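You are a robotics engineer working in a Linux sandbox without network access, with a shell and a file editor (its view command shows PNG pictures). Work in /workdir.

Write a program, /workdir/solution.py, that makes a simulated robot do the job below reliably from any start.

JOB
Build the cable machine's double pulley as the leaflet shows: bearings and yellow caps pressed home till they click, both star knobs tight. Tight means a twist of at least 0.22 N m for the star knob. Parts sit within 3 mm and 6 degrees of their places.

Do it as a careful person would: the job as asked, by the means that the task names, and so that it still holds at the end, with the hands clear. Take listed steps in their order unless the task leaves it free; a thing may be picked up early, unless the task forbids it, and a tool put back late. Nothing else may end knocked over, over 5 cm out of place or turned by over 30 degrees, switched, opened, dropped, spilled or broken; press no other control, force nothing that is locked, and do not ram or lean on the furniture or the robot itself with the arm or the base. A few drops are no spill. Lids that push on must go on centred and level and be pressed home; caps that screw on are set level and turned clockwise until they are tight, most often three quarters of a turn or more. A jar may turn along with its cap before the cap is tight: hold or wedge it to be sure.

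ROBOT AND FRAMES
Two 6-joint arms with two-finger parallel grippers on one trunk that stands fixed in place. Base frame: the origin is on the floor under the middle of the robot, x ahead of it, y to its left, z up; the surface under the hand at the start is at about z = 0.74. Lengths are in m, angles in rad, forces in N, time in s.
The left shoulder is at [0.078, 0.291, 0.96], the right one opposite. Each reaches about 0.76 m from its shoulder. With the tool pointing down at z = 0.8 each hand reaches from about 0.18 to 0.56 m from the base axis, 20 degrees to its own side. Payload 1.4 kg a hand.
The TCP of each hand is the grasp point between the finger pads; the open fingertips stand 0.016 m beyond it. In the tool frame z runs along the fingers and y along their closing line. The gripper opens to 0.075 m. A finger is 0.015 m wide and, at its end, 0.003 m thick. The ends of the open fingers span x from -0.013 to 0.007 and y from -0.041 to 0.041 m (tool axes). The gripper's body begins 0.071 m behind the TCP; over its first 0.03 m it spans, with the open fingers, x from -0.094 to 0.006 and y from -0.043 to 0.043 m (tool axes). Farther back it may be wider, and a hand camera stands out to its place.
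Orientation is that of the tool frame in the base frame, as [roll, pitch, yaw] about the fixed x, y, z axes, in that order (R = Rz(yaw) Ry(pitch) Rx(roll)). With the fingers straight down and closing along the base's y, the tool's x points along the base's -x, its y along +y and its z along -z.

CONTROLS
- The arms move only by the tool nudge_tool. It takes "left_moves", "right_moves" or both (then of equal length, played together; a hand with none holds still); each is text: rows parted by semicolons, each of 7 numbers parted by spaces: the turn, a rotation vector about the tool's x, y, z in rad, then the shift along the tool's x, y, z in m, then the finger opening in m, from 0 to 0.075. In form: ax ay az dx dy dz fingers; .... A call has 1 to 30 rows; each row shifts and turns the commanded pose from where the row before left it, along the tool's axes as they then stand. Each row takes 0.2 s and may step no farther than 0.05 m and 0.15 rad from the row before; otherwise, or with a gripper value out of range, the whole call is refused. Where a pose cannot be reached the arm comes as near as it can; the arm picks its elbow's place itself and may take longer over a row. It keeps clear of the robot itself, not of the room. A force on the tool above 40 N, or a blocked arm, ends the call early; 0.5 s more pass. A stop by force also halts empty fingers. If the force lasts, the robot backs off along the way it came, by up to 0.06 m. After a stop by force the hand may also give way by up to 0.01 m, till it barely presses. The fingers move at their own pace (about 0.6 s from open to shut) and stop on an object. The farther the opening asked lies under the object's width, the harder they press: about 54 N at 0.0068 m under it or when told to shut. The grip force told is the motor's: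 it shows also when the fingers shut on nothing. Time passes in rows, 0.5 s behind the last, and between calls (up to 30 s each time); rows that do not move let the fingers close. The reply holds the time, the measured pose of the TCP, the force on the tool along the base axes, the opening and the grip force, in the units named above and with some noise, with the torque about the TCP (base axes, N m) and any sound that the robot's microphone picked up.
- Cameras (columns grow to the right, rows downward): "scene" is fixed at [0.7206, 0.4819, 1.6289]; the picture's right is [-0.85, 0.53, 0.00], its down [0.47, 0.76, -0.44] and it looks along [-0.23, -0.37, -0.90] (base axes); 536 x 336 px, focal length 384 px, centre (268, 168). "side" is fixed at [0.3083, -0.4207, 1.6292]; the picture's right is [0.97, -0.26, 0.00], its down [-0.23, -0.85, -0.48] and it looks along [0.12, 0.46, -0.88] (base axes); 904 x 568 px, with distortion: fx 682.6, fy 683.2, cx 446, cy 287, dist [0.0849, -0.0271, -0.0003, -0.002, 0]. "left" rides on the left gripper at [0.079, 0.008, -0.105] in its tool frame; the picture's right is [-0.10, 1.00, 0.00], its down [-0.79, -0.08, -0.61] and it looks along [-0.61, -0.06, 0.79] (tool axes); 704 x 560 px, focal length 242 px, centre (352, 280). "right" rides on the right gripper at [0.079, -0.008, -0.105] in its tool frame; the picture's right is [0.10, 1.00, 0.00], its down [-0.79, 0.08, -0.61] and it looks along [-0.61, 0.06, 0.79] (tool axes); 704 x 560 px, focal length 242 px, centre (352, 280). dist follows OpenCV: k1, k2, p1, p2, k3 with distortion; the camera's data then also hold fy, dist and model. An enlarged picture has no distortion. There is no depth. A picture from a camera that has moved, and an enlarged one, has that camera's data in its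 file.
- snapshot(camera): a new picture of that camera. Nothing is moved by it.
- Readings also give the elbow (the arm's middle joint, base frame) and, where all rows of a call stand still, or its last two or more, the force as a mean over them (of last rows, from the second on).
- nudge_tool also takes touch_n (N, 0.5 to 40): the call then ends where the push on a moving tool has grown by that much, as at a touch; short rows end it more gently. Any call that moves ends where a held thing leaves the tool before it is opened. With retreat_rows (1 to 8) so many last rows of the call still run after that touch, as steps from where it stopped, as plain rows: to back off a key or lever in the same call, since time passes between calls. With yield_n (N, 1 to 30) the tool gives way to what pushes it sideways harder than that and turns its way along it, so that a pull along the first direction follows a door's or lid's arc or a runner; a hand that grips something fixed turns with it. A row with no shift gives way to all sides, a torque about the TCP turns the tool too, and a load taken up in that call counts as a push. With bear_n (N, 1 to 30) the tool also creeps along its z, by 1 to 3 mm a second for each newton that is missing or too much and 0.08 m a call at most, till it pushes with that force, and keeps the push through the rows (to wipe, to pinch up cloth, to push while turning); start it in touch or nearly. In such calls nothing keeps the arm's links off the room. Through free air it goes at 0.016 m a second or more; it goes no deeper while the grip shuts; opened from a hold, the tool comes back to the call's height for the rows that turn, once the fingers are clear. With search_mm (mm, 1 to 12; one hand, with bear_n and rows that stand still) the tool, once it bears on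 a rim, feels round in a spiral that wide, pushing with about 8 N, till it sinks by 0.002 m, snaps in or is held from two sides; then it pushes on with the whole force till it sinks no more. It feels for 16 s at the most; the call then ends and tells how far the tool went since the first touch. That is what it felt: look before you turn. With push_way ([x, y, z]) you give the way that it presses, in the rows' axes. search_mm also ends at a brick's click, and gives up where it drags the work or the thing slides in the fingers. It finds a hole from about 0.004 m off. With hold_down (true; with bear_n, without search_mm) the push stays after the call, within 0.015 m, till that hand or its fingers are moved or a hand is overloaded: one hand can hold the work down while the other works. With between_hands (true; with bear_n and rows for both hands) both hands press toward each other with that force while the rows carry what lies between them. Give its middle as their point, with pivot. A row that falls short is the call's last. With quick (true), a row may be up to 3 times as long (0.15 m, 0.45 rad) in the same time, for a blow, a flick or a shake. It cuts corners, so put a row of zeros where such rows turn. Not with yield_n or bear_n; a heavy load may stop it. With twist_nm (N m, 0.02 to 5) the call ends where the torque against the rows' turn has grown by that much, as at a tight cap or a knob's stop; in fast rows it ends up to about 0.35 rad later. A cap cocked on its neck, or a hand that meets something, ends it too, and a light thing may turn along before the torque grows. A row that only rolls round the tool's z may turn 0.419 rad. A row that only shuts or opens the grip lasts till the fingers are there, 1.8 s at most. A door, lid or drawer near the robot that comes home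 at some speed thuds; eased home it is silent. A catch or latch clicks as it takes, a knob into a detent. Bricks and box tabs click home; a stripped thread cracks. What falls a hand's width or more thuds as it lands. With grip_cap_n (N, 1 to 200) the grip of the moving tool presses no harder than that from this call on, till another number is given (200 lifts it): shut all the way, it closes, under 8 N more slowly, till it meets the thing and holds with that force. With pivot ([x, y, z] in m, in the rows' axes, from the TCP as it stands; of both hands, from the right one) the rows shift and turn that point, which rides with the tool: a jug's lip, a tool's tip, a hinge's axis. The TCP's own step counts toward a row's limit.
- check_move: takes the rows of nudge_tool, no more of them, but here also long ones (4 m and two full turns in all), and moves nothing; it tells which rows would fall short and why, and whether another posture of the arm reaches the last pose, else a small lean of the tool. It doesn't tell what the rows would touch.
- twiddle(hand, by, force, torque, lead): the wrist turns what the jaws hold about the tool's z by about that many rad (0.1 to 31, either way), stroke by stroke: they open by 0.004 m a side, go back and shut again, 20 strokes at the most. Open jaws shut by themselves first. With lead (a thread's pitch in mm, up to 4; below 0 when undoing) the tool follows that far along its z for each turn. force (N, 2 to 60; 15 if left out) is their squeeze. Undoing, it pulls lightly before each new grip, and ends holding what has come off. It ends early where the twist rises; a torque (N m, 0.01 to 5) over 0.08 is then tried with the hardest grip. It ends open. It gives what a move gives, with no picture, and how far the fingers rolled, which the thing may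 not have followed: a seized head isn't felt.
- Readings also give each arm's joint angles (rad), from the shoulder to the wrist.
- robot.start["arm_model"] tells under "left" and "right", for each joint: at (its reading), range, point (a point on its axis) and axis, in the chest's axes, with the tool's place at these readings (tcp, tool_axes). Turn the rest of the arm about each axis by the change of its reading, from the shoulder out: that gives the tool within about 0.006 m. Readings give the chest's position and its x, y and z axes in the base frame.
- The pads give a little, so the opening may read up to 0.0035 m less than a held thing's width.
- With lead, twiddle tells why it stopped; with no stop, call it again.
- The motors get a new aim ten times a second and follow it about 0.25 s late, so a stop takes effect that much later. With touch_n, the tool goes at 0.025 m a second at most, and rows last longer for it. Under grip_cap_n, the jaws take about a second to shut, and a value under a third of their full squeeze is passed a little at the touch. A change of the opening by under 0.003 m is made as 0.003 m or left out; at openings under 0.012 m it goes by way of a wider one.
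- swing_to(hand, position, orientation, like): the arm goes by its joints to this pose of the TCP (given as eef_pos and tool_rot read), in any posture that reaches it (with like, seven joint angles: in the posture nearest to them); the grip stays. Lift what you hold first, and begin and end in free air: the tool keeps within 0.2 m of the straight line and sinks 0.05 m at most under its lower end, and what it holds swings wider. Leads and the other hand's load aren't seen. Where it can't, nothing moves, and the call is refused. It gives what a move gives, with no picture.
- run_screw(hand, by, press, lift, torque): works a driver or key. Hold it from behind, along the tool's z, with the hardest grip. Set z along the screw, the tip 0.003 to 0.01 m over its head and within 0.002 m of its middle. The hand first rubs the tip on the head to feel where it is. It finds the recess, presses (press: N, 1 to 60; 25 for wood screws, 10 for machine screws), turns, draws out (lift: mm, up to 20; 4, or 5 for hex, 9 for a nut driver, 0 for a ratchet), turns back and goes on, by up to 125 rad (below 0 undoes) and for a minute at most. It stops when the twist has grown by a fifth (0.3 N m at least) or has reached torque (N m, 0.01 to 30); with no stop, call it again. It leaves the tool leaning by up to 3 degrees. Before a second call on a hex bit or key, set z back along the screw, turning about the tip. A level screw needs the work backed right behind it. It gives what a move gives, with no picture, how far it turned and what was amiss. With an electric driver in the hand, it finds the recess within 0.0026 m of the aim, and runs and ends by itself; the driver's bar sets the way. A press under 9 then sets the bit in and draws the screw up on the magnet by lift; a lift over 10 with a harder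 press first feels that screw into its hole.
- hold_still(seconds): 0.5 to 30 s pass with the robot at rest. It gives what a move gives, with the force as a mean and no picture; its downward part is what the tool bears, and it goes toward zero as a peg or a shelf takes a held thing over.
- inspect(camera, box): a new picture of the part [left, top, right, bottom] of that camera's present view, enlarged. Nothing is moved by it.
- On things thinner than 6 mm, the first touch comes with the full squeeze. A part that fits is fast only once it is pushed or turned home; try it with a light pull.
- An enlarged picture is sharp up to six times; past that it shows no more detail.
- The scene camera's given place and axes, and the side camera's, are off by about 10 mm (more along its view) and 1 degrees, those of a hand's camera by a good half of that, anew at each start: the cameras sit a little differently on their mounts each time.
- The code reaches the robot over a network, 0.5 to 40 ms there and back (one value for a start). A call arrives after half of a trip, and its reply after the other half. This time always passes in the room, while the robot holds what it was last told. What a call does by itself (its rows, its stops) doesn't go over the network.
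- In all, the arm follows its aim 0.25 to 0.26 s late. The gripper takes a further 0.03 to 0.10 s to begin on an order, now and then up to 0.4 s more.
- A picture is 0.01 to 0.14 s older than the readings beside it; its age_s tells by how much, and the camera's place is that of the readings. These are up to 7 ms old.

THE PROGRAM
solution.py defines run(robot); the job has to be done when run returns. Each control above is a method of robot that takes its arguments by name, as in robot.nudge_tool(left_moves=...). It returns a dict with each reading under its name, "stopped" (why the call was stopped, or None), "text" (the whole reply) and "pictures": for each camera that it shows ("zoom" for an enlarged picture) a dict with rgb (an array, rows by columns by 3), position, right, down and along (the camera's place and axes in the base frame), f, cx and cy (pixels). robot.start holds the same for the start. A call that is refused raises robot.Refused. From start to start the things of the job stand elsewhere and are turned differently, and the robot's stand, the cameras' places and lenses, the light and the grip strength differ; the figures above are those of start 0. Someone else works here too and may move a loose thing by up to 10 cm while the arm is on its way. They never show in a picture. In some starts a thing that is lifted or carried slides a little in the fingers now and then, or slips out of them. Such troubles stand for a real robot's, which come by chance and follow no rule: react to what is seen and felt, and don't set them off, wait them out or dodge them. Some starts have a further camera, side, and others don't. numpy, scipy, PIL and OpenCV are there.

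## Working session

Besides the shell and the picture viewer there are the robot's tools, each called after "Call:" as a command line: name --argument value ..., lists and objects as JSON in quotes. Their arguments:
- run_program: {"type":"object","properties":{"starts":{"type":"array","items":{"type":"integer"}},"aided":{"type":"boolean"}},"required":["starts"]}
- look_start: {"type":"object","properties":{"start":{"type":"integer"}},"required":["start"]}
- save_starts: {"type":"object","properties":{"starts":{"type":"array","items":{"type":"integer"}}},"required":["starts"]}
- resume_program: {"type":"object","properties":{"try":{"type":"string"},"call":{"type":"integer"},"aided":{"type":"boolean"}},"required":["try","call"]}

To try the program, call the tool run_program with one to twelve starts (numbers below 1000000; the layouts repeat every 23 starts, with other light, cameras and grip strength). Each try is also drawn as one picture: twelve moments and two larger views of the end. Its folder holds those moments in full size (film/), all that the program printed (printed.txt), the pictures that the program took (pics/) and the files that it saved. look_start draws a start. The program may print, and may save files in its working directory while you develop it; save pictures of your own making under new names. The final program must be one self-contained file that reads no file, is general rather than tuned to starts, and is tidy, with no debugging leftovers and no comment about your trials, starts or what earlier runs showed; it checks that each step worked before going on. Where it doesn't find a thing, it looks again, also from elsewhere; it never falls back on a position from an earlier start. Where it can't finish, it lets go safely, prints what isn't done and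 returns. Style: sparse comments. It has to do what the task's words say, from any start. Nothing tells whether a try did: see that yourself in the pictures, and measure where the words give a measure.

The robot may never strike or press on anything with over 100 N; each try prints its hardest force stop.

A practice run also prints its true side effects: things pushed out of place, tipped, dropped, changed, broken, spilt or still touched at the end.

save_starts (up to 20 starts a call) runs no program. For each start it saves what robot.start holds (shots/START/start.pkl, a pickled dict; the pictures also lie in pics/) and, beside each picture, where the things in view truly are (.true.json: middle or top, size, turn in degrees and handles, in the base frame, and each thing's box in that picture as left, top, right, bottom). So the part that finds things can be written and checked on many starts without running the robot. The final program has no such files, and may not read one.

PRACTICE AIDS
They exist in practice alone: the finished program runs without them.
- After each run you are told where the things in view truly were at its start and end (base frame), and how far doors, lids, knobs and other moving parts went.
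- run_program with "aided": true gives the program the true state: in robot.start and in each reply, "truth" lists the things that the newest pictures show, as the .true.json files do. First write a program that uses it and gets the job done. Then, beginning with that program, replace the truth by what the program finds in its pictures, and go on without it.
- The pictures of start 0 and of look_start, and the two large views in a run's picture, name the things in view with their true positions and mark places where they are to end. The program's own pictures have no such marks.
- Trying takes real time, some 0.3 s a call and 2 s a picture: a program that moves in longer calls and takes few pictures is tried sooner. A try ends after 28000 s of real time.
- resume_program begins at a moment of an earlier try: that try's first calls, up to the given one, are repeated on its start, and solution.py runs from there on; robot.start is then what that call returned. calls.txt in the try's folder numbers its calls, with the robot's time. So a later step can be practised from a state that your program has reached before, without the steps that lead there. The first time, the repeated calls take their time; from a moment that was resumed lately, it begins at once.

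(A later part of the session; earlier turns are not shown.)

```bash
cd /workdir/dev; sed -n 520,960p p5_job.py
```

```text
        outline = np.unique(thing.kind.points * [1, 1, 0], axis=0)[::3]
        top = cv2.morphologyEx(np.uint8(self.table_top), cv2.MORPH_CLOSE, np.ones((7, 7), np.uint8))
        inland = cv2.distanceTransform(top, cv2.DIST_L2, 5) * Ground.CELL
        for x in np.arange(-0.01, 0.62, 0.025):
            for y in np.arange(-0.8, 0.81, 0.025):
                for yaw in yaws if off_deck(np.array([x, y])) > 0.06 else ():
                    P = apply(on_table(x, y, yaw), outline)
                    if inland[Ground.cell(P)].min() > 0.025 and others.query(P[:, :2])[0].min() > room:
                        yield on_table(x, y, yaw)

    def carry(self, thing, grasps, places):
        """Moves a thing by one of the grasps to one of the places, given as (effort, pose), the least first; gives the arm."""
        obstacles, best, way = self.obstacles(thing), np.inf, None
        turns = (0, np.pi) if thing.kind in (PLATE, COVER) else np.radians(np.arange(0, 360, 20))
        for effort, T in places:
            hopeful = [(effort + cost, grasp) for cost, grasp in grasps if effort + cost + 0.6 < best]
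            if not hopeful:
                break
            for (cost, grasp), yaw in product(hopeful, turns):
                total = cost + grasp.landing().cost(obstacles, T @ pose(rz(yaw)))
                if total < best:
                    best, way = total, (grasp, T @ pose(rz(yaw)))
        if way is None:
            raise Failed(f'there is no way to move the {thing.kind.name}')
        grasp, T = way
        self.pick(grasp)
        self.put_down(grasp.arm, grasp.landing().tool(0, T) @ inv(grasp.tool(0, T)) @ T)
        return grasp.arm

    def bring(self, thing, workers):
        """Puts a thing down where one of the workers can take it well."""
        if min(norm((thing.T[:3, 3] - at)[:2]) for at in SHOULDER.values()) > 0.62:
            self.look_closely(thing)
        grasps = sum((self.grasps(arm, thing, FAR_TILTS)[:6] for arm in self.arms), [])
        is_cover = thing.kind is COVER
        obstacles = self.obstacles(thing)

        def effort(T):
            stretch = min(abs(norm((T[:3, 3] - SHOULDER[arm.side])[:2]) - 0.43) for arm in workers)
            return 10 * stretch + 3 * norm(T[:3, 3] - thing.T[:3, 3])

        def handy(T):
            return any(Grasp(arm, thing, yaw, WORK_TILTS[0]).cost(obstacles, T) < 0.8 for arm in workers
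                       for yaw in ((0, np.pi) if is_cover else [bearing_from(arm.side, T[:3, 3])]))

        places = sorted(self.free_places(thing, np.radians(np.arange(0, 180, 22.5)) if is_cover else [0], 0.03), key=effort)
        self.carry(thing, grasps, ((effort(T), T) for T in places if handy(T)))

    def set_aside(self, arm):
        """Puts the load down on a free place nearby."""
        self.lift(arm)
        held, obstacles = arm.tool() @ arm.in_hand, self.obstacles(arm.load)
        places = self.free_places(arm.load, heading(held) + np.radians([0, -30, 30, -60, 60]), 0.03)
        for T in sorted(places, key=lambda T: norm(change(T, held) * [0, 0, 0.1, 1, 1, 0])):
            goal = T @ inv(arm.in_hand)
            if all(arm.solve(shifted(goal, h * UP), 0.1) is not None for h in (0, 0.1)) and clearance(goal, arm.width + 0.012, obstacles) > 0.012:
                return self.put_down(arm, T)
        raise Failed(f'there is no place for the {arm.load.kind.name}')

    def free_hands(self):
        """Lets go of whatever is held, safely, and lifts the hands clear."""
        for arm in self.arms:
            if arm.load and not arm.holds():
                arm.load, arm.weight = None, 0.0
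            if arm.load and self.fresh:
                self.let_go(arm)
            elif arm.load:
                self.set_aside(arm)
            self.lift(arm)

    # ------------------------------------------------------------ the work place

    @staticmethod
    def serves(arm, T):
        """Whether an arm can work on all posts of the plate at T."""
        def fits(x, yaw, height):
            tool = gripping(apply(T, [x, 0, height]), heading(T) + yaw, WORK_TILTS[0])
            return arm.solve(tool, 0.15) is not None and deck_room(tool) > 0.008
        return any(all(fits(x, yaw, height) for x in POSTS[::2] for height in (0.1, 0.005)) for yaw in (0, np.pi))

    def set_up(self):
        """Stands the axle plate where the arms can best work on it."""
        if self.mounted or self.threading or all(self.serves(arm, self.plate.T) for arm in self.arms):
            return
        reach = {arm: [norm((thing.T[:3, 3] - SHOULDER[arm.side])[:2]) < 0.56 for thing in self.loose] for arm in self.arms}

        def effort(T):
            workers = [arm for arm in self.arms if norm((T[:3, 3] - SHOULDER[arm.side])[:2]) < 0.53 and self.serves(arm, T)]
            if not workers:
                return np.inf
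            far = np.sum(~np.any([reach[arm] for arm in workers], axis=0))
            stretch = max(abs(norm((T[:3, 3] - SHOULDER[arm.side])[:2]) - 0.38) for arm in workers)
            return far + 10 * stretch + 2 * norm(T[:3, 3] - self.plate.T[:3, 3]) + 20 * max(0.0, 0.13 - off_deck(T[:3, 3]))

        places = [(effort(T), T) for T in self.free_places(self.plate, np.radians(np.arange(0, 180, 15)), 0.022)]
        log('stations', len(places), sorted(round(e, 2) for e, _ in places)[:5], 'now', effort(self.plate.T))
        places = sorted((place for place in places if place[0] < effort(self.plate.T) - 1), key=lambda place: place[0])
        if places:
            grasps = sum((self.grasps(arm, self.plate, FAR_TILTS)[:12] for arm in self.arms), [])
            self.see_plate(self.carry(self.plate, grasps, places), doubt=0.02)

    # ------------------------------------------------------------ mounting

    def post_yaw(self, arm, kind, x, seat, tilt):
        """The best heading of the hand at a post, from the plate's long axis, as (cost, yaw)."""
        heights = seat + kind.grip_height, AXLE_TOP + kind.grip_height + 0.02
        openings = kind.width, min(OPEN, kind.width + 0.012)
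        obstacles, options = self.obstacles(), [(np.inf, 0)]
        local = apply(inv(self.plate.T), obstacles) - [x, 0, 0]
        obstacles = obstacles[(norm(local[:, :2]) > (kind.radius + 0.001 if self.fresh else 0.006)) & (local[:, 2] > heights[0] + (0.01 if kind is BEARING else 0.002))]
        for swing in (0,) if kind is COVER else np.radians([0, -8, 8, -16, 16, -25, 25, -40, 40, -55, 55, -70, 70, 90]):
            for yaw in (swing, swing + np.pi):
                poses = [gripping(apply(self.plate.T, [x, 0, h]), heading(self.plate.T) + yaw, tilt) for h in heights]
                joints = [arm.solve(T, 0.08) for T in poses]
                if all(q is not None for q in joints):
                    room = min(clearance(T, opening, obstacles) for T in poses for opening in openings)
                    if room > 0.002:
                        cost = 0.3 * abs(joints[0][5]) + 0.5 * abs(swing) + (abs(swing) > 0.5) + 100 * max(0.0, 0.012 - room)
                        options.append((cost + 0.7 * strain(joints[1]) + 0.5 * self.whim(), yaw))
        return min(options)

    def fetch(self, kind, x, seat):
        """Picks up a part of this kind with an arm that can mount it."""
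        for _ in range(4):
            at_post = {(arm, tilt): self.post_yaw(arm, kind, x, seat, tilt)[0] for arm in self.arms for tilt in WORK_TILTS}
            workers = [arm for arm in self.arms if at_post[arm, WORK_TILTS[0]] < np.inf]
            things = [thing for thing in self.loose if thing.kind is kind]
            if not workers or not things:
                break
            options = [(cost + at_post[arm, grasp.tilt] + 0.1 * self.parked(arm), grasp) for arm in workers
                       for thing in things for cost, grasp in self.grasps(arm, thing, WORK_TILTS, True)]
            cost, grasp = min(options, key=lambda option: option[0], default=(np.inf, None))
            if cost < np.inf:
                self.pick(grasp)
                return grasp.arm
            self.bring(min(things, key=lambda thing: norm(thing.T[:3, 3] - self.plate.T[:3, 3])), workers)
        raise Failed(f'no {kind.name} can be fetched')

    def over_post(self, arm, place, yaw):
        """The tool pose that holds the load upright with its underside at a place on the plate."""
        R = facing(heading(self.plate.T) + yaw, np.arcsin(-arm.in_hand[0, 2]))
        R = turn(np.cross(R @ arm.in_hand[:3, 2], self.plate.T[:3, 2])) @ R
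        if arm.load.kind is COVER:
            R = rz(wrap(heading(self.plate.T) - heading(R @ arm.in_hand[:3, :3]), np.pi)) @ R
        return pose(R, apply(self.plate.T, place) - R @ arm.in_hand[:3, 3])

    def base(self, arm):
        """The load's underside in the plate's axes."""
        return apply(inv(self.plate.T) @ arm.tool(), arm.in_hand[:3, 3])

    def way_in(self, arm, top, yaw):
        """The cover hides the posts, so it comes in from beside them: from the side where the arm has more room."""
        def room(aside):
            T = self.over_post(arm, top + aside + 0.025 * UP, yaw)
            q = arm.solve(T, 0.02)
            return -1 if q is None else min(deck_room(shifted(T, -0.02 * UP)), 0.04 * (q[2] - 0.5))

        return max(np.array([[0, 0.055, 0], [0, -0.055, 0]]), key=room)

    def align(self, arm, top, offset, yaw, aside):
        """Poises the load just over the top of a post."""
        is_cover, gap, point = arm.load.kind is COVER, 2.5 * MM, arm.in_hand[:3, 3]
        if is_cover:
            arm.follow(arm.straight(self.over_post(arm, top + aside + 0.012 * UP, yaw), 0.01))
            arm.follow(arm.straight(self.over_post(arm, top + 0.8 * aside + 0.008 * UP, yaw), 0.005))
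            self.see_plate(arm, None, 1.4)
            arm.follow(arm.straight(self.over_post(arm, top + 0.007 * UP, yaw), 0.01))
        arm.follow(arm.straight(arm.tool(arm.poised(self.over_post(arm, top + offset, yaw), gap + 0.001)), 0.008))
        for _ in range(3):
            if not is_cover:
                self.see_plate(arm, apply(self.plate.T, top - 0.015 * UP))
            before = apply(arm.tool(), point)
            arm.trim(self.over_post(arm, top + offset, yaw), point, gap, 0.4 * MM, 1.5 * MM, 0.006 if is_cover else 1)
            if is_cover or norm(apply(arm.tool(), point) - before) < 0.002:
                break
        log('aligned', f1(offset), f1(arm.miss(self.over_post(arm, top + offset, yaw), point, gap)[0]), f1(self.base(arm) - top))

    def enter(self, arm, top):
        """Lowers the poised load and feels for the post; tells whether it has gone on."""
        arm.dip(self.base(arm)[2] - top[2] + 0.0045)
        log('dipped', f1(self.base(arm) - top))
        for sway in (0.006, 0.016, 0.028):
            if self.base(arm)[2] > top[2] - 0.0035 and norm((self.base(arm) - top)[:2]) < 0.004:
                arm.feel(0.005, sway, 0.03 * (arm.load.kind is COVER))
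                log('felt', f1(self.base(arm) - top), arm.wrench[3:])
        return self.base(arm)[2] < top[2] - 0.0035 and norm((self.base(arm) - top)[:2]) < 0.0055

    def thread(self, arm, x, seat):
        """Lowers the load over the post at x; gives the hand's heading."""
        kind = arm.load.kind
        self.lift(arm)
        self.see_load(arm, 0.7 * MM)
        cost, yaw = self.post_yaw(arm, kind, x, seat, np.arcsin(-arm.in_hand[0, 2]))
        log('THREAD', kind.name, x, 'cost %.2f yaw %.0f' % (cost, np.degrees(yaw)), f1(arm.in_hand[:3, 3]), f1(arm.in_hand[:3, 2]))
        if cost == np.inf:
            raise Failed(f'the {kind.name} lies badly in the fingers')
        top = np.array([x, 0, AXLE_TOP if x in AXLES or kind is COVER else POST_TOP])
        aside = self.way_in(arm, top, yaw) if kind is COVER else 0
        self.threading = True
        self.travel(arm, self.over_post(arm, top + aside + 0.025 * UP, yaw))
        view = self.see_plate(arm, apply(self.plate.T, top - 0.02 * UP), 1.6 if kind is COVER else 2.2)
        self.see_load(arm)
        if kind is not COVER:
            top = self.see_post(view, x)
        way = 0
        for probe in ((0, 0), (1.5, 0), (0, 0), (-1.5, 0), (0, 1.8), (0, -1.8), (3, 0)):
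            self.align(arm, top, rz(yaw) @ [way * probe[0], probe[1], -0.4] * MM, yaw, aside)
            if self.enter(arm, top):
                break
            # A part that seems to be stopped above the post is farther from the camera than it looks.
            high = self.base(arm)[2] - top[2]
            way = way or (-1 if high > 0 else 1)
            log('blocked', f1(self.base(arm) - top))
            arm.follow(arm.straight(shifted(arm.tool(), (0.008 + max(0.0, -high)) * UP), 0.004), free=False)
            self.see_load(arm)
        else:
            raise Failed(f'the {kind.name} does not go on its post')
        self.fresh = [Thing(kind, pose(p=(x, 0, seat)))]
        self.sink(arm, top, seat, yaw)
        return yaw

    def sink(self, arm, top, seat, yaw):
        """Slides the load down its post as far as it goes freely, and leaves it there."""
        kind = arm.load.kind
        while True:
            height = self.base(arm)[2]
            goal = max(seat - 0.002, height - (0.007 if kind in (KNOB, CAP) or height > top[2] - 0.008 else 0.02))
            arm.follow(arm.straight(self.over_post(arm, [*top[:2], goal], yaw), 0.005), free=False)
            log('sunk', f1(self.base(arm) - [*top[:2], seat]), arm.wrench[3:])
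            if kind not in (KNOB, CAP) and seat + 0.005 < self.base(arm)[2] > height - 0.002:
                arm.feel(0.005, 0.016, 0.04 * (kind is COVER))
                log('felt', f1(self.base(arm) - [*top[:2], seat]), arm.wrench[3:])
            if self.base(arm)[2] < seat + 0.0015 or self.base(arm)[2] > height - 0.002:
                break
        self.calibration.plate_moved(self.plate.T, 0.002, 0.02)
        self.let_go(arm)
        self.lift(arm)

    def hover(self, kind, x, seat):
        """Brings an empty hand over a post; gives the arm and its heading."""
        options = [(*self.post_yaw(arm, kind, x, seat, WORK_TILTS[0]), arm) for arm in self.arms]
        cost, yaw, arm = min(options, key=lambda option: option[0] + 0.3 * self.parked(option[2]))
        if cost == np.inf:
            raise Failed(f'no arm reaches the post of the {kind.name}')
        if not arm.calibrated:
            self.calibrate(arm)
        self.travel(arm, gripping(apply(self.plate.T, [x, 0, 0.09]), heading(self.plate.T) + yaw, WORK_TILTS[0]), min(OPEN, kind.width + 0.012))
        return arm, yaw

    def push_down(self, arm, x, seat, yaw):
        """Takes hold of a part that is stuck on its post and works it down."""
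        part = self.stack()[-1]
        grasp = Grasp(arm, part, yaw, WORK_TILTS[0])
        arm.follow(arm.straight(grasp.tool(grasp.over)), grasp.gape)
        self.straddle(grasp)
        self.grip(grasp)
        self.sink(arm, np.array([x, 0, AXLE_TOP]), seat, yaw)

    def clicked(self):
        return sum(arm.clicks for arm in self.arms) > self.clicks

    def press(self, arm, x, yaw):
        """Presses the part on a post down with the fingertips till it clicks."""
        part = self.fresh[0]
        top = part.T[2, 3] + part.kind.height

        def at(height):
            return gripping(apply(self.plate.T, [x, 0, height]), heading(self.plate.T) + yaw, WORK_TILTS[0], 0)

        arm.follow(arm.straight(at(max(top + 0.01, AXLE_TOP + 0.005))), 0.019 if part.kind is BEARING else 0.0)
        self.see_plate(arm, apply(self.plate.T, [x, 0, 0.04]))
        if part.kind is BEARING:
            arm.trim(at(AXLE_TOP + 0.005), TIP, 0, 1.5 * MM, 4 * MM)
        arm.follow(arm.straight(arm.tool(arm.poised(at(top), 0.004)), 0.008))
        arm.trim(at(top), TIP, 0.004, 0.7 * MM, 2 * MM)
        arm.dip(apply(arm.tool(), TIP)[2] - apply(at(top), TIP)[2] + 0.002)
        try:
            for force in (8, 15, 21, 26, 30, 33):
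                arm.bear(force)
                log('press', force, f1(apply(inv(self.plate.T) @ arm.tool(), TIP) - [x, 0, top]), arm.wrench[3:], self.clicked())
                if self.clicked():
                    break
        except Stopped:
            pass
        arm.relax()
        self.lift(arm)

    # ------------------------------------------------------------ tightening the knobs

    def best_stroke(self, x):
        """The arm and tilt with the widest range of headings round the axle at x, and that range."""
        place = apply(self.plate.T, [x, 0, 0.044 + KNOB.grip_height])
        obstacles = self.obstacles()
        obstacles = obstacles[(obstacles[:, 2] > TABLE + 0.06) & (norm(obstacles[:, :2] - place[:2]) > 0.03)]
        options = []
        for arm in self.arms:
            for tilt in np.radians([6, 12, 20, 27]):
                stroke, handicap = [], 0.4 * self.parked(arm) + self.whim()
                for yaw in bearing_from(arm.side, place) + np.radians(np.arange(-120, 121, 5)):
                    poses = [gripping(place + h * UP, yaw, tilt) for h in (0, 0.04)]
                    q = arm.solve(poses[0])
                    if all(arm.solve(T, 0.1) is not None and clearance(T, 0.056, obstacles) > 0.005 for T in poses) and q[2] > 0.8:
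                        stroke.append((yaw, strain(q)))
                        worth = min(yaw - stroke[0][0], 3.3) - 2 * np.mean(stroke, axis=0)[1] - 0.1 * abs(q[5])
                        options.append((worth - handicap, arm, tilt, stroke[0][0], yaw))
                    else:
                        stroke = []
        _, arm, tilt, low, high = max(options, key=lambda option: option[0], default=(0, None, 0, 0, 0))
        if high - low < LOBE + 0.1:
            raise Failed('no arm can turn the star knob')
        return arm, tilt, low, high

    @staticmethod
    def twist(arm, axle, angle, force):
        """Turns the knob in the hand clockwise while bearing on it, and steers it back to where its axle stood."""
        T = arm.tool()
        knob = pose(p=apply(T, arm.in_hand[:3, 3]))
        back = np.clip((axle - knob[:3, 3]) * [1, 1, 0], -0.008, 0.008)
        path = [arm.need(shifted(knob, s * back) @ pose(rz(-s * angle)) @ inv(knob) @ T)
                for s in np.linspace(0, 1, 3 + int(angle / 0.085))[1:]]
        aims = [aim + arm.effort(q, -force * UP) for aim, q in zip(arm.leading(path)[0], path)]
        arm.play(aims + [aims[-1]] * 2)
        turned = -change(arm.tool(), T)[2]
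        if turned < angle - 0.08 and arm.wrench[2] < 0.6:
            # The robot has held the command back, which the reply does not tell.
            arm.aim, arm.aim_known = arm.aim + arm.q - path[-1], False
        return turned

    def screw(self, x, seat):
        """Turns the knob on the axle at x down, stroke by stroke, till it is tight."""
        arm, tilt, low, high = self.best_stroke(x)
        log('SCREW', arm.side, np.degrees([tilt, low, high]))
        if not arm.calibrated:
            self.calibrate(arm)
        twist, snug, firm, now, axle = 0.0, 0.0, 0.0, None, None

        def tight():
            return twist >= TIGHT or firm > 0.25

        for _ in range(70):
            knob = self.stack()[-1]
            start = high - (high - heading(knob.T)) % LOBE
            grasp = Grasp(arm, knob, start - heading(knob.T), tilt)
            if now is None:
                self.travel(arm, grasp.tool(grasp.over + 0.005), 0.056)
            else:
                arm.follow([arm.need(gripping(knob.T[:3, 3] + UP * (grasp.height + MM), yaw, tilt))
                            for yaw in np.linspace(now, start, 3 + int(abs(start - now) / 0.12))[1:]])
            proud = self.height_on_post(arm, KNOB, x, seat)
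            knob.T = self.stack()[-1].T
            grasp.yaw = start - heading(knob.T) - wrap(start - heading(knob.T), LOBE)
            if now is None:
                axle = knob.T[:3, 3]
                self.straddle(grasp)
            else:
                arm.trim(grasp.tool(MM), TIP, 0, 0.8 * MM, 2 * MM)
                if grasp.short() > 3.2 * MM:
                    arm.dip(grasp.short() - MM)
            self.grip(grasp)
            now = start
            while now > low + 0.05 and arm.aim_known and not tight() and snug < 1.3:
                angle, force = (0.11, 20) if twist > 0.1 else (0.2, 12) if proud < 1.5 * MM else (0.6, 4)
                angle = min(angle, now - low)
                turned = self.twist(arm, axle, angle, force)
                now, proud = now - turned, proud - PITCH * turned / (2 * np.pi)
                arm.torques.append(arm.wrench[2])
                twist = arm.wrench[2] - min(0.16, np.median(arm.torques))
                snug, firm = (snug + turned) * (twist > 0.1), firm + turned * (twist > 0.8 * TIGHT)
                log('  twist %.3f of %.3f: %.2f' % (turned, angle, twist), arm.wrench, f1(self.base(arm) - [x, 0, seat]))
            self.let_go(arm, 0.018)
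            left = arm.tool() @ arm.in_hand
            self.plate.T = shifted(self.plate.T, (left[:3, 3] - apply(self.plate.T, [x, 0, 0])) * [1, 1, 0])
            self.calibration.plate_moved(self.plate.T, 0.003, 0.03)
            self.fresh = [Thing(KNOB, pose(rz(heading(left) - heading(self.plate.T)), (x, 0, seat + max(0.0, proud))))]
            if tight() or snug >= 1.3:
                break
            if not arm.aim_known:
                low, now = min(now + 0.1, high - LOBE - 0.1), None
        self.lift(arm)
        if not tight() or self.height_on_post(arm, KNOB, x, seat) > 1.5 * MM:
            raise Failed('the star knob is not tight')

    # ------------------------------------------------------------ the steps

    def mount(self, kind, x, seat):
        """Does one step of the leaflet, or the rest of it."""
        proud = None
        if self.threading:
            arm, yaw = self.hover(kind, x, seat)
            proud = self.see_mounted(arm, kind, x, seat)
            if proud is None and self.missing()[kind]:
                raise Failed(f'the {kind.name} is neither on its post nor on the table')
        if proud is None:
            self.threading = False
            arm = self.fetch(kind, x, seat)
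            yaw = self.thread(arm, x, seat)
            proud = self.height_on_post(arm, kind, x, seat)
        if kind is KNOB:
            self.screw(x, seat)
        elif kind in (BEARING, CAP):
            for _ in range(2):
                if not self.clicked():
                    self.press(arm, x, yaw)
                    proud = self.height_on_post(arm, kind, x, seat)
            if proud > (2.5 * MM if self.clicked() else 0.5 * MM):
                self.clicks = sum(arm.clicks for arm in self.arms)
                raise Failed(f'the {kind.name} has not clicked home')
        elif proud > 3 * MM:
            self.push_down(arm, x, seat, yaw)
            if self.height_on_post(arm, kind, x, seat) > 3 * MM:
                raise Failed(f'the {kind.name} is stuck on its post')
        self.mounted.append(Thing(kind, pose(self.fresh[0].T[:3, :3], (x, 0, seat))))
        self.fresh, self.threading, self.clicks = [], False, sum(arm.clicks for arm in self.arms)

    def build(self):
        self.free_hands()
        self.survey()
        self.set_up()
        for step in STEPS[len(self.mounted):]:
            checkpoint(self)
            self.mount(*step)

    def finish(self):
        self.free_hands()
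        for arm in self.arms:
            self.park(arm)


def work(job, robot):
    while len(job.mounted) < len(STEPS) and job.setbacks[len(job.mounted)] < 8:
        try:
            job.build()
        except (Failed, robot.Refused) as reason:
            log('FAILED', reason, [f.name for f in traceback.extract_tb(reason.__traceback__)][2:])
            job.setbacks[len(job.mounted)] += 1
    try:
        job.finish()
    except (Failed, robot.Refused) as reason:
        print('The hands are not parked:', reason)
    left = Counter(kind.name for kind, _, _ in STEPS[len(job.mounted):])
    print('Not mounted: ' + ', '.join(f'{n} x {name}' for name, n in left.items()) if left else 'The double pulley is built.')
```

```bash
cd /workdir/dev; cat p4_table.py
```

```text
# ---------------------------------------------------------------- things

def column(r, z0, z1, x=0.0):
    a = np.linspace(0, 2 * np.pi, max(10, int(r * 1200)), endpoint=False)
    return np.array([[x + r * np.cos(t), r * np.sin(t), z] for t in a for z in np.linspace(z1, z0, 2 + int((z1 - z0) / 0.007))])


def sheet(z):
    return np.array([[x, y, z] for x in np.linspace(-HALF_LENGTH, HALF_LENGTH, 32) for y in np.linspace(-HALF_WIDTH, HALF_WIDTH, 5)])


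def squares(radius, step):
    a = np.arange(-radius, radius + step / 2, step)
    return np.array([[x, y, 0] for x in a for y in a])


class Kind:
    """A kind of part: its edge model, its number, its size in mm, where it is gripped and its weight in N."""

    def __init__(self, name, shape, count, radius, height, grip_height, width=None, weight=0.0, points=None):
        self.name, self.shape, self.count, self.weight = name, shape, count, weight
        self.radius, self.height = radius * MM, height * MM
        self.grip_height, self.width = grip_height * MM, (width or 2 * radius) * MM
        self.points = column(self.radius, 0, self.height) if points is None else points
        self.solids = shape(UP)[1]

    def poses(self, T):
        """T and the turns of it that may fit better."""
        return turned(T, 0.53, 0.13) if self is KNOB else turned(T, 0.1, 0.03) if self is COVER else [T]


SPACER = Kind('spacer', spacer_shape, 4, 9.5, 8, 0)
SHEAVE = Kind('sheave', sheave_shape, 2, 29, 18, 0, weight=0.5)
BEARING = Kind('bearing', bearing_shape, 2, 15, 9, 0, weight=0.3)
SLEEVE = Kind('sleeve', sleeve_shape, 3, 8, 35, 22)
KNOB = Kind('star knob', knob_shape, 2, 19.8, 24, 12.5, 39, 0.3)
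CAP = Kind('cap', cap_shape, 3, 7.45, 13.5, 2)
COVER = Kind('cover plate', cover_shape, 1, 96, 5, 0, 56, 3.9, sheet(5 * MM))
PLATE = Kind('axle plate', plate_shape, 1, 96, 60, 36, 8, 4.4, np.vstack(
    [sheet(PLATE_TOP)] + [column(5 * MM, 0, AXLE_TOP, x) for x in AXLES] + [column(4 * MM, 0, POST_TOP, x) for x in POSTS]))
LEAFLET = Kind('leaflet', leaflet_shape, 1, 210, 259, 0, points=np.array(
    [up * LEAFLET_TOP + [0, y, 0] for up in np.linspace(0, 1, 21) for y in np.linspace(-0.21, 0.21, 29)]))
BLOCKS = Kind('blocks', cover_shape, 1, 96, 14, 0, points=sheet(14 * MM))

# The leaflet's steps: the part, its post, and the height of its underside when it is home.
STEPS = [(kind, x, seat * MM) for kind, posts, seat in (
    (SPACER, AXLES, 4), (SHEAVE, AXLES, 12), (BEARING, AXLES, 21), (SPACER, AXLES, 30), (SLEEVE, POSTS, 4),
    (COVER, (0.0,), 39), (KNOB, AXLES, 44), (CAP, POSTS, 44)) for x in posts]


class Thing:
    def __init__(self, kind, T, propped=False):
        self.kind, self.T, self.propped, self.confirmed = kind, T, propped, False

    def points(self):
        return apply(self.T, self.kind.points)


def assembly(mounted, hiding=()):
    """The axle plate's shape with the parts on it; those on top add their edges, the hiding ones never."""
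    def shape(eye):
        edges, solids = plate_shape(eye)
        for part in (*mounted, *hiding):
            back = inv(part.T)
            solids += [lambda P, margin, back=back, contains=contains: contains(apply(back, P), margin) for contains in part.kind.solids]
            if part in mounted and part.kind in (COVER, KNOB, CAP):
                E = np.vstack(part.kind.shape(apply(back, eye))[0][:-5 if part.kind is COVER else None])[::1 if part.kind is COVER else 4]
                edges.append(np.c_[apply(part.T, E[:, :3]), E[:, 3:6] @ back[:3, :3], E[:, 6:9] @ back[:3, :3], E[:, 9:]])
        return edges, solids
    return shape


LENS = np.array([0.084, 0.0, -0.111])
HULL = np.array([LENS, TIP] + [[x, y, z] for x in (-0.094, -0.044, 0.006) for y in (-0.046, 0.046) for z in (-0.071, -0.12, -0.17)]
                + [[x, y, -0.03] for x in (-0.044, 0.006) for y in (-0.046, 0.046)])


def off_deck(P):
    """How far a place on the table is from the robot's deck."""
    return np.maximum(P[..., 0] - 0.17, np.abs(P[..., 1]) - 0.43)


def deck_room(T):
    """Room between the hand and the zone round the robot's deck that it keeps out of."""
    P = apply(T, HULL)
    out = np.c_[P[:, 0] - 0.17, np.abs(P[:, 1]) - 0.43, P[:, 2] - 0.86]
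    return np.min(norm(np.maximum(out, 0)) + np.minimum(out.max(1), 0) - 0.028 * (np.arange(len(P)) == 0)) - 0.014


def clearance(T, opening, obstacles):
    """Room between the hand with its camera and the obstacle points, the deck and, for its rear, the table."""
    P = apply(inv(T), obstacles[norm(obstacles - T[:3, 3]) < 0.3])
    return min(hand_distance(P, opening).min(initial=1), norm(P - LENS).min(initial=1) - 0.028, deck_room(T),
               apply(T, HULL[HULL[:, 2] < 0])[:, 2].min() - TABLE - 0.02)


def strain(q):
    """The cost of working with the elbow nearly straight."""
    return 3 * max(0.0, 1.0 - q[2])


def gripping(point, yaw, tilt, reach_in=None):
    """The tool pose with the fingers' low corner level with a point and their pads beside it."""
    R, back = facing(yaw, tilt), max(0.0, -np.sin(tilt))
    reach_in = 0.0048 * np.cos(2 * tilt) + 0.01 * back if reach_in is None else reach_in
    return pose(R, point - rz(yaw) @ [reach_in, 0, -0.01 * back] - R @ TIP)


class Grasp:
    """A way to grip a thing; yaw counts from the thing's own heading."""

    def __init__(self, arm, thing, yaw, tilt):
        self.arm, self.thing, self.yaw, self.tilt = arm, thing, yaw, tilt
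        kind = thing.kind
        self.by_holes = kind is COVER and abs(np.sin(yaw)) > 0.7
        self.width, self.height = (0.0713, 0.001) if self.by_holes else (kind.width, kind.grip_height - 0.005 * thing.propped)
        if kind is SHEAVE and tilt > 0.7:
            self.height = 0.005
        self.over = kind.height - self.height + 0.007
        self.gape = min(OPEN, self.width + 0.012)

    def tool(self, lift=0.0, T=None):
        T = self.thing.T if T is None else T
        return gripping(T[:3, 3] + UP * (self.height + lift), heading(T) + self.yaw, self.tilt)

    def landing(self):
        """The grasp when the thing is put down: off its blocks, a flat hand has to rise for its camera to clear the table."""
        return Grasp(self.arm, self.thing, self.yaw, self.tilt - 0.11) if self.thing.propped and self.tilt > 0.8 else self

    def short(self):
        """How far the fingertips still are above their place."""
        return apply(self.arm.tool(), TIP)[2] - apply(self.tool(), TIP)[2]

    def cost(self, obstacles, T=None, least_bend=0.0):
        """How awkward this grip is with the thing at T; infinite where it cannot be made."""
        low, high = self.tool(0, T), self.tool(0.035, T)
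        q = self.arm.solve(low, 0.05)
        if q is None or q[2] < least_bend or self.arm.solve(high, 0.02) is None:
            return np.inf
        room = min(clearance(at, opening, obstacles)
                   for at, opening in ((low, self.width), (low, self.gape), (high, self.gape)))
        if room < 0.003:
            return np.inf
        return 0.4 * abs(q[5]) + abs(self.tilt - 0.35) + 150 * max(0.0, 0.013 - room) + strain(q)


# How far a part on the table may seem turned and shifted to a camera that is well or roughly known.
RESTING = [0.008, 0.008, 0.3, 0.02, 0.02, 0.006]
ROUGH = [0.02, 0.02, 0.3, 0.03, 0.03, 0.02]


def locate(view, shape, poses, shifts, step, sigma):
    """The best fit of a shape among these poses and their shifts, which lie a step apart."""
    scores = np.array([view.search(shape, T, shifts, step) for T in poses])
    i, j = np.unravel_index(scores.argmax(), scores.shape)
    return view.fit(shape, shifted(poses[i], shifts[j]), sigma, [2.5 * step, 0.0012, 0.0006, 0.0004])


def turned(T, span, step):
    """T turned about the upright through it, in steps up to a span either way."""
    return [changed(T, np.r_[0, 0, k * step, 0, 0, 0]) for k in range(-int(span / step), int(span / step) + 1)]


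# ---------------------------------------------------------------- finding things

class Ground:
    """A view laid flat on the table, with the places that have the table's tint."""
    CELL, LEVEL = 0.002, 0.008
    X, Y = np.arange(-0.1, 1.0, CELL), np.arange(-1.0, 1.0, CELL)
    # How each kind stands out (in brightness, redness, yellowness), by how much at least, at what height, and its bore.
    LOOKS = {SHEAVE: ((-1, 0, -1), 0.1, 0.012, 0.016), SLEEVE: ((0, -1, -1), 0.15, 0.019, 0), CAP: ((0, 0, 1), 0.1, 0.008, 0),
             KNOB: ((-1, 0, -1), 0.1, 0.018, 0), BEARING: ((0, 2, -1), 0.08, 0.009, 0.007), SPACER: ((1, 0, -0.5), 0.05, 0.008, 0.0055)}

    def __init__(self, view):
        self.view = view
        x, y = np.meshgrid(self.X, self.Y, indexing='ij')
        self.cells = np.dstack([x, y, np.full_like(x, TABLE + self.LEVEL)])
        r, g, b = cv2.split(np.log(sample(cv2.GaussianBlur(view.rgb, (0, 0), 1), view.project(self.cells)) + np.float32(8)))
        self.colour = cv2.merge([(r + g + b) / 3, r - g, g - b])
        shown = view.shows(self.cells) & (norm(self.cells - view.T[:3, 3]) < 2.2 * (view.T[2, 3] - TABLE))
        self.near = np.min([norm(self.cells[..., :2] - at[:2]) for at in SHOULDER.values()], axis=0) < 0.76
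        self.near &= off_deck(self.cells) > 0.01
        middle = self.colour[shown & self.near]
        warmth = middle[:, 1] + middle[:, 2]
        self.tint = np.median(middle[warmth > np.percentile(warmth, 80) - 0.08], axis=0)
        self.colour = (self.colour - self.tint) * shown[..., None]
        self.top = shown & (norm(self.colour[..., 1:]) < 0.1) & (self.colour[..., 0] > -1)

    @classmethod
    def cell(cls, P):
        return tuple(np.clip(np.round((P[..., k] - axis[0]) / cls.CELL).astype(int), 0, len(axis) - 1)
                     for k, axis in enumerate((cls.X, cls.Y)))

    def response(self, look, distance, reach, sectors=1):
        """How well a patch, given by the distance from its edge, stands out from the table on nearly all sides."""
        a = np.arange(-int(reach / self.CELL), int(reach / self.CELL) + 1) * self.CELL
        x, y = np.meshgrid(a, a, indexing='ij')
        d, sector = distance(x, y), (np.arctan2(y, x) + 4) // (2 * np.pi / sectors) % sectors

        def mean(image, where):
            return cv2.filter2D(np.float32(image), -1, np.float32(where / where.sum()))

        image, on_top = self.colour @ np.float32(look), mean(self.top, (d > 0.008) & (d < 0.024)) > 0.35
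        contrast = [mean(image, (d < 0) & (sector == k)) - mean(image, (d > 0.002) & (d < 0.01) & (sector == k)) for k in range(sectors)]
        return np.sort(contrast, axis=0)[sectors // 6] * (on_top & self.near)

    def best_spots(self, response, least, radius, known):
        """The peaks of a response, strongest first, that no known thing accounts for."""
        size = 2 * int(radius / self.CELL) + 1
        peaks = (response >= cv2.dilate(response, np.ones((size, size), np.uint8))) & (response > least)
        return sorted(map(tuple, np.argwhere(peaks & ~self.taken(known, 2))), key=lambda spot: -response[spot])

    def taken(self, things, border):
        """The cells that show these things."""
        mask = np.zeros(self.top.shape, np.uint8)
        for thing in things:
            image = np.array([self.view.along_ray(p, self.LEVEL) for p in thing.points()])
            hull = cv2.convexHull(np.int32(self.cell(image)).T[:, ::-1].copy())
            cv2.fillConvexPoly(mask, hull, 1)
            cv2.polylines(mask, [hull], True, 1, 2 * border + 1)
        return mask > 0

    def slabs(self, shape, height, red_height, known, like=0.0):
        """Good fits of a plate's shape at the red patches, with headings near a given one."""
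        def slab_at(yaw):
            c, s = np.cos(yaw), np.sin(yaw)
            return lambda x, y: np.maximum(np.abs(c * x + s * y) - HALF_LENGTH, np.abs(c * y - s * x) - HALF_WIDTH)

        yaws, matches = like + np.radians(np.arange(-90, 90, 6)), []
        responses = np.array([self.response((0, 1, 0), slab_at(yaw), 0.125) for yaw in yaws])
        for spot in self.best_spots(responses.max(0), 0.1, 0.03, known)[:4]:
            T = on_table(*self.view.along_ray(self.cells[spot], red_height)[:2], yaws[responses[:, spot[0], spot[1]].argmax()], height)
            match = locate(self.view, shape, turned(T, 0.11, 0.025), squares(0.026, 0.002), 0.002, ROUGH)
            log('   slab', f1(match.T[:2, 3]), 'r %.2f q %.2f n %d' % (responses.max(0)[spot], match.quality, match.count))
            if match.quality > 0.45 and match.count > 60:
                matches.append(match)
        return matches

    def leaflet(self, cover):
        """The leaflet, which stands behind the cover."""
        yaw = heading(cover.T) + np.pi / 2
        yaw += np.pi * (rz(yaw)[:2, 0] @ cover.T[:2, 3] < 0)
        poses = turned(on_table(*cover.T[:2, 3], yaw) @ pose(p=(0.12, 0, 0)), 0.3, 0.02)
        shifts = np.array([[x, y, 0] for x in np.arange(-0.12, 0.14, 0.004) for y in np.arange(-0.28, 0.28, 0.004)]) @ rz(yaw).T
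        match = locate(self.view, leaflet_shape, poses, shifts, 0.004, [0.03, 0.03, 0.1, 0.02, 0.02, 0.008])
        log('   leaflet', f1(change(match.T, cover.T)), 'q %.2f n %d' % (match.quality, match.count))
        return [Thing(LEAFLET, match.T)] if match.quality > 0.7 else []

    def small_things(self, counts, known, least_quality):
        """So many small parts of each kind at the most, besides the known things."""
        found = []
        for kind, (look, least, height, bore) in self.LOOKS.items():
            if not counts.get(kind):
                continue
            middle, matches = (kind.radius + (bore or -kind.radius)) / 2, []
            response = self.response(look, lambda x, y: np.abs(np.hypot(x, y) - middle) + middle - kind.radius, kind.radius + 0.025, 6)
            for spot in self.best_spots(response, least, kind.radius + 0.004, known + found)[:counts[kind] + 10]:
                poses = kind.poses(on_table(*self.view.along_ray(self.cells[spot], height)[:2]))
                match = locate(self.view, kind.shape, poses, squares(0.006 + 0.3 * kind.height, 0.001), 0.001, RESTING)
                if match.quality > 0.4: log('   cand', kind.name, f1(match.T[:2, 3]), 'r %.2f q %.2f n %d' % (response[spot], match.quality, match.count))
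                if match.quality > least_quality and match.count > 35:
                    T = self.view.level(match.T if kind is KNOB else pose(p=match.T[:3, 3]))
                    matches.append((match.quality + min(0.6, response[spot]), Thing(kind, T)))
            for score, thing in sorted(matches, key=lambda entry: -entry[0]):
                alike = [other for other in known + found if other.kind is kind]
                if (score > 0.8 and sum(other.kind is kind for other in found) < counts[kind]
                        and all(norm(other.T[:2, 3] - thing.T[:2, 3]) > (0.015 if other in found else 0.03) for other in alike)):
                    found.append(thing)
        return found
```

```bash
cd /workdir/dev; cat cp.py; cat t25.py; ls ../runs/028_start212 | head -30; cat hooks.py e6.py mk.sh
```

```text
from lib import *
class Dummy:
    pass
def loadcp(p):
    class U(pickle.Unpickler):
        def persistent_load(s,p): return Dummy() if p[0]=='robot' else globals()[p[1]] if p[0]=='class' else KINDS.get(p[1]) or {'leaflet':LEAFLET,'blocks':BLOCKS}[p[1]]
    return U(open(p,'rb')).load()[1]
from cp import *
job=loadcp('/workdir/runs/025_start53/cp0173.pkl');th=[t for t in job.loose if t.kind is SHEAVE][0];th.T[:3,3]=[.7498,.3192,.7386];arm=job.arms[0];ob=job.obstacles(th)
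for h in (0,.004,.008):
  for t in range(42,58,2):
    g=Grasp(arm,th,0,np.radians(t));g.height=h;lo,hi=g.tool(),g.tool(.035)
    q,q2=arm.solve(lo,-1),arm.solve(hi,-1)
    print(h,t,None if q is None else q[1:4],None if q2 is None else q2[1:4],'table %.1f'%(1e3*clearance(lo,g.gape,ob[:0])),'room %.1f %.1f'%(1e3*clearance(lo,g.gape,ob),1e3*clearance(hi,g.gape,ob)))
print([(t.kind.name,t.T[:2,3].round(2).tolist()) for t in job.loose+job.fixtures if norm(t.T[:2,3]-th.T[:2,3])<.3])
calls.txt
cp0085.pkl
cp0113.pkl
cp0163.pkl
cp0189.pkl
cp0218.pkl
cp0253.pkl
cp0311.pkl
cp0353.pkl
cp0393.pkl
cp0433.pkl
cp0473.pkl
cp0519.pkl
cp0561.pkl
cp0601.pkl
film
film.png
log.pkl
out.txt
pics
printed.txt
solution.py
v000.jpg
v001.jpg
v002.jpg
v003.jpg
v004.jpg
v005.jpg
v006.jpg
v007.jpg


# ================= development hooks
import pickle, time, sys, re, base64, traceback
np.set_printoptions(precision=4, suppress=True, linewidth=170)
LOG = []; PICS = []; CALLS = [0]; T0 = time.time()
def f1(v, k=1e3): return '[' + ' '.join('%.1f' % x for x in np.ravel(v) * k) + ']'
_out = open('out.txt', 'w')
def log(*a):
    print('%d/%d' % (CALLS[0], len(PICS)), *a, file=_out); _out.flush()
class Counting:
    def __init__(s, r): s.r = r; s.start = r.start; s.Refused = r.Refused; s.time = 0
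    def __getattr__(s, k):
        def f(**kw):
            try: r = getattr(s.r, k)(**kw)
            except s.Refused as e: log('   ! REFUSED', k, str(e)[:200]); raise
            finally: CALLS[0] += 1
            s.time = r.get('time', s.time)
            if k in ('nudge_tool', 'swing_to', 'twiddle'):
                extra = [l for l in r['text'].split('\n') if not re.match(r'(time|chest|stops so far|(left|right)(_| joints allow))', l)]
                if extra: log('   !', ' | '.join(extra)[:260])
            return r
        return f
_play = Arm.play
def _logged(self, aims, openings=None, **o):
    q0, a0 = self.q.copy(), self.aim.copy()
    try: _play(self, aims, openings, **o)
    finally:
        LOG.append(dict(side=self.side, q0=q0, a0=a0, aims=np.array(aims), q=self.q.copy(), w=self.width, g=self.opening, wrench=self.wrench, by=sys._getframe(1).f_code.co_name, call=CALLS[0], tool=self.tool()))
Arm.play = _logged
_photograph = photograph
def photograph(robot, camera, T, at=None, zoom=1.0):
    v = _photograph(robot, camera, T, at, zoom); v.no = len(PICS)
    PICS.append(dict(side=camera, f=v.f, centre=v.centre, T=v.T, fits=[], call=CALLS[0]))
    cv2.imwrite('v%03d.jpg' % v.no, v.rgb[:, :, ::-1], [1, 97])
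    return v
_panorama = panorama
def panorama(robot, camera, T, n):
    v = _panorama(robot, camera, T, n); v.no = len(PICS)
    PICS.append(dict(side=camera, f=v.f, centre=v.centre, T=v.T, fits=[], call=CALLS[0], panorama=n))
    cv2.imwrite('v%03d.jpg' % v.no, v.rgb[:, :, ::-1], [1, 97])
    return v
_assembly = assembly
def assembly(mounted, hiding=()):
    s = _assembly(mounted, hiding); s.__name__ = 'assembly'; s.parts = [[(p.kind.name, p.T) for p in g] for g in (mounted, hiding)]
    return s
_fit = View.fit
_names = lambda solids: next((k.name for k in NAMES.values() if k.solids is solids), None)
def _fitted(self, shape, T, sigma, reaches, prior=None, slack=0.2 * MM):
    m = _fit(self, shape, T, sigma, reaches, prior, slack)
    if hasattr(self, 'no'): PICS[self.no]['fits'].append(dict(shape=shape.__name__, parts=getattr(shape, 'parts', None), T0=T, T=m.T, quality=m.quality, count=m.count, sigma=sigma, reaches=reaches, screens=[(T, _names(s)) for T, s in self.screens], cam=self.T, hand=self.hand))
    return m
View.fit = _fitted
NAMES = {'axle spacer': SPACER, 'cable sheave': SHEAVE, 'ball bearing': BEARING, 'guard sleeve': SLEEVE, 'star knob': KNOB, 'post cap': CAP, 'cover plate': COVER, 'axle plate': PLATE}
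class _Pickler(pickle.Pickler):
    def persistent_id(s, o):
        if isinstance(o, Kind): return ('kind', o.name)
        if isinstance(o, Counting): return ('robot', 0)
        if isinstance(o, type) and globals().get(o.__name__) is o and o.__module__ == Job.__module__: return ('class', o.__name__)
def checkpoint(job):
    log('CHECKPOINT', len(job.mounted), 'sim %.0f real %.0f cpu %.0f' % (job.robot.time, time.time() - T0, time.process_time()))
    with open('cp%04d.pkl' % CALLS[0], 'wb') as f: _Pickler(f).dump((CALLS[0], job, job.robot.start['pictures']))
    dump()
def restore(robot, paths):
    class U(pickle.Unpickler):
        def persistent_load(s, p): return robot if p[0] == 'robot' else globals()[p[1]] if p[0] == 'class' else next(k for k in NAMES.values() if k.name == p[1])
    options = [U(open(p, 'rb')).load() for p in paths]
    CALLS[0], job, pictures = min(options, key=lambda o: sum(norm(fk(a.side, a.q)[:3, 3] - robot.start[a.side + '_eef_pos']) for a in o[1].arms))
    robot.start = dict(robot.start, pictures=pictures)
    return job
def dump(): pickle.dump(dict(LOG=LOG, PICS=PICS), open('log.pkl', 'wb'))
def from_truth(job):
    T = job.robot.snapshot(camera='scene')['truth'] + job.robot.start['truth']; out = []
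    for t in T:
        k = NAMES[t['name']]; c = t['centre']
        if not any(o.kind is k and norm(o.T[:2, 3] - c[:2]) < .005 for o in out):
            out.append(Thing(k, on_table(c[0], c[1], np.radians(t['yaw']) if k in (PLATE, COVER, KNOB) else 0, .014 if k is COVER else 0)))
    job.plate = [o for o in out if o.kind is PLATE][0]; job.loose = [o for o in out if o.kind is not PLATE]
RESUME=[]
STEP_SET={}
def run(robot):
  robot=Counting(robot)
  try:
    sel=STEP_SET.get(round(robot.start['left_eef_pos'][0],2))
    if sel:
        STEPS[:]=[STEPS[i] for i in sel]+[s for i,s in enumerate(STEPS) if i not in sel]
        _m=Job.mount
        def m(s,*a):
            if len(s.mounted)>=len(sel): s.finish();raise KeyError('enough')
            _m(s,*a)
        Job.mount=m
    if RESUME:
        job=restore(robot,RESUME)
        try:
            for step in STEPS[len(job.mounted):]: checkpoint(job);job.mount(*step)
        except Failed as e: log('FAILED',e)
    else: job=Job(robot)
    work(job,robot)
    log('END',len(job.mounted),'sim %.0f real %.0f cpu %.0f' % (robot.time, time.time() - T0, time.process_time()))
  except Exception:
    log('CRASH',traceback.format_exc()[-1200:]);print('CRASH')
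  finally: dump()
#!/bin/bash
# mk.sh [experiment files]: builds solution.py
cd /workdir/dev; cat $(ls p[1-9]_*.py) "$@" > ../solution.py; python3 -m py_compile ../solution.py && wc -l ../solution.py
```

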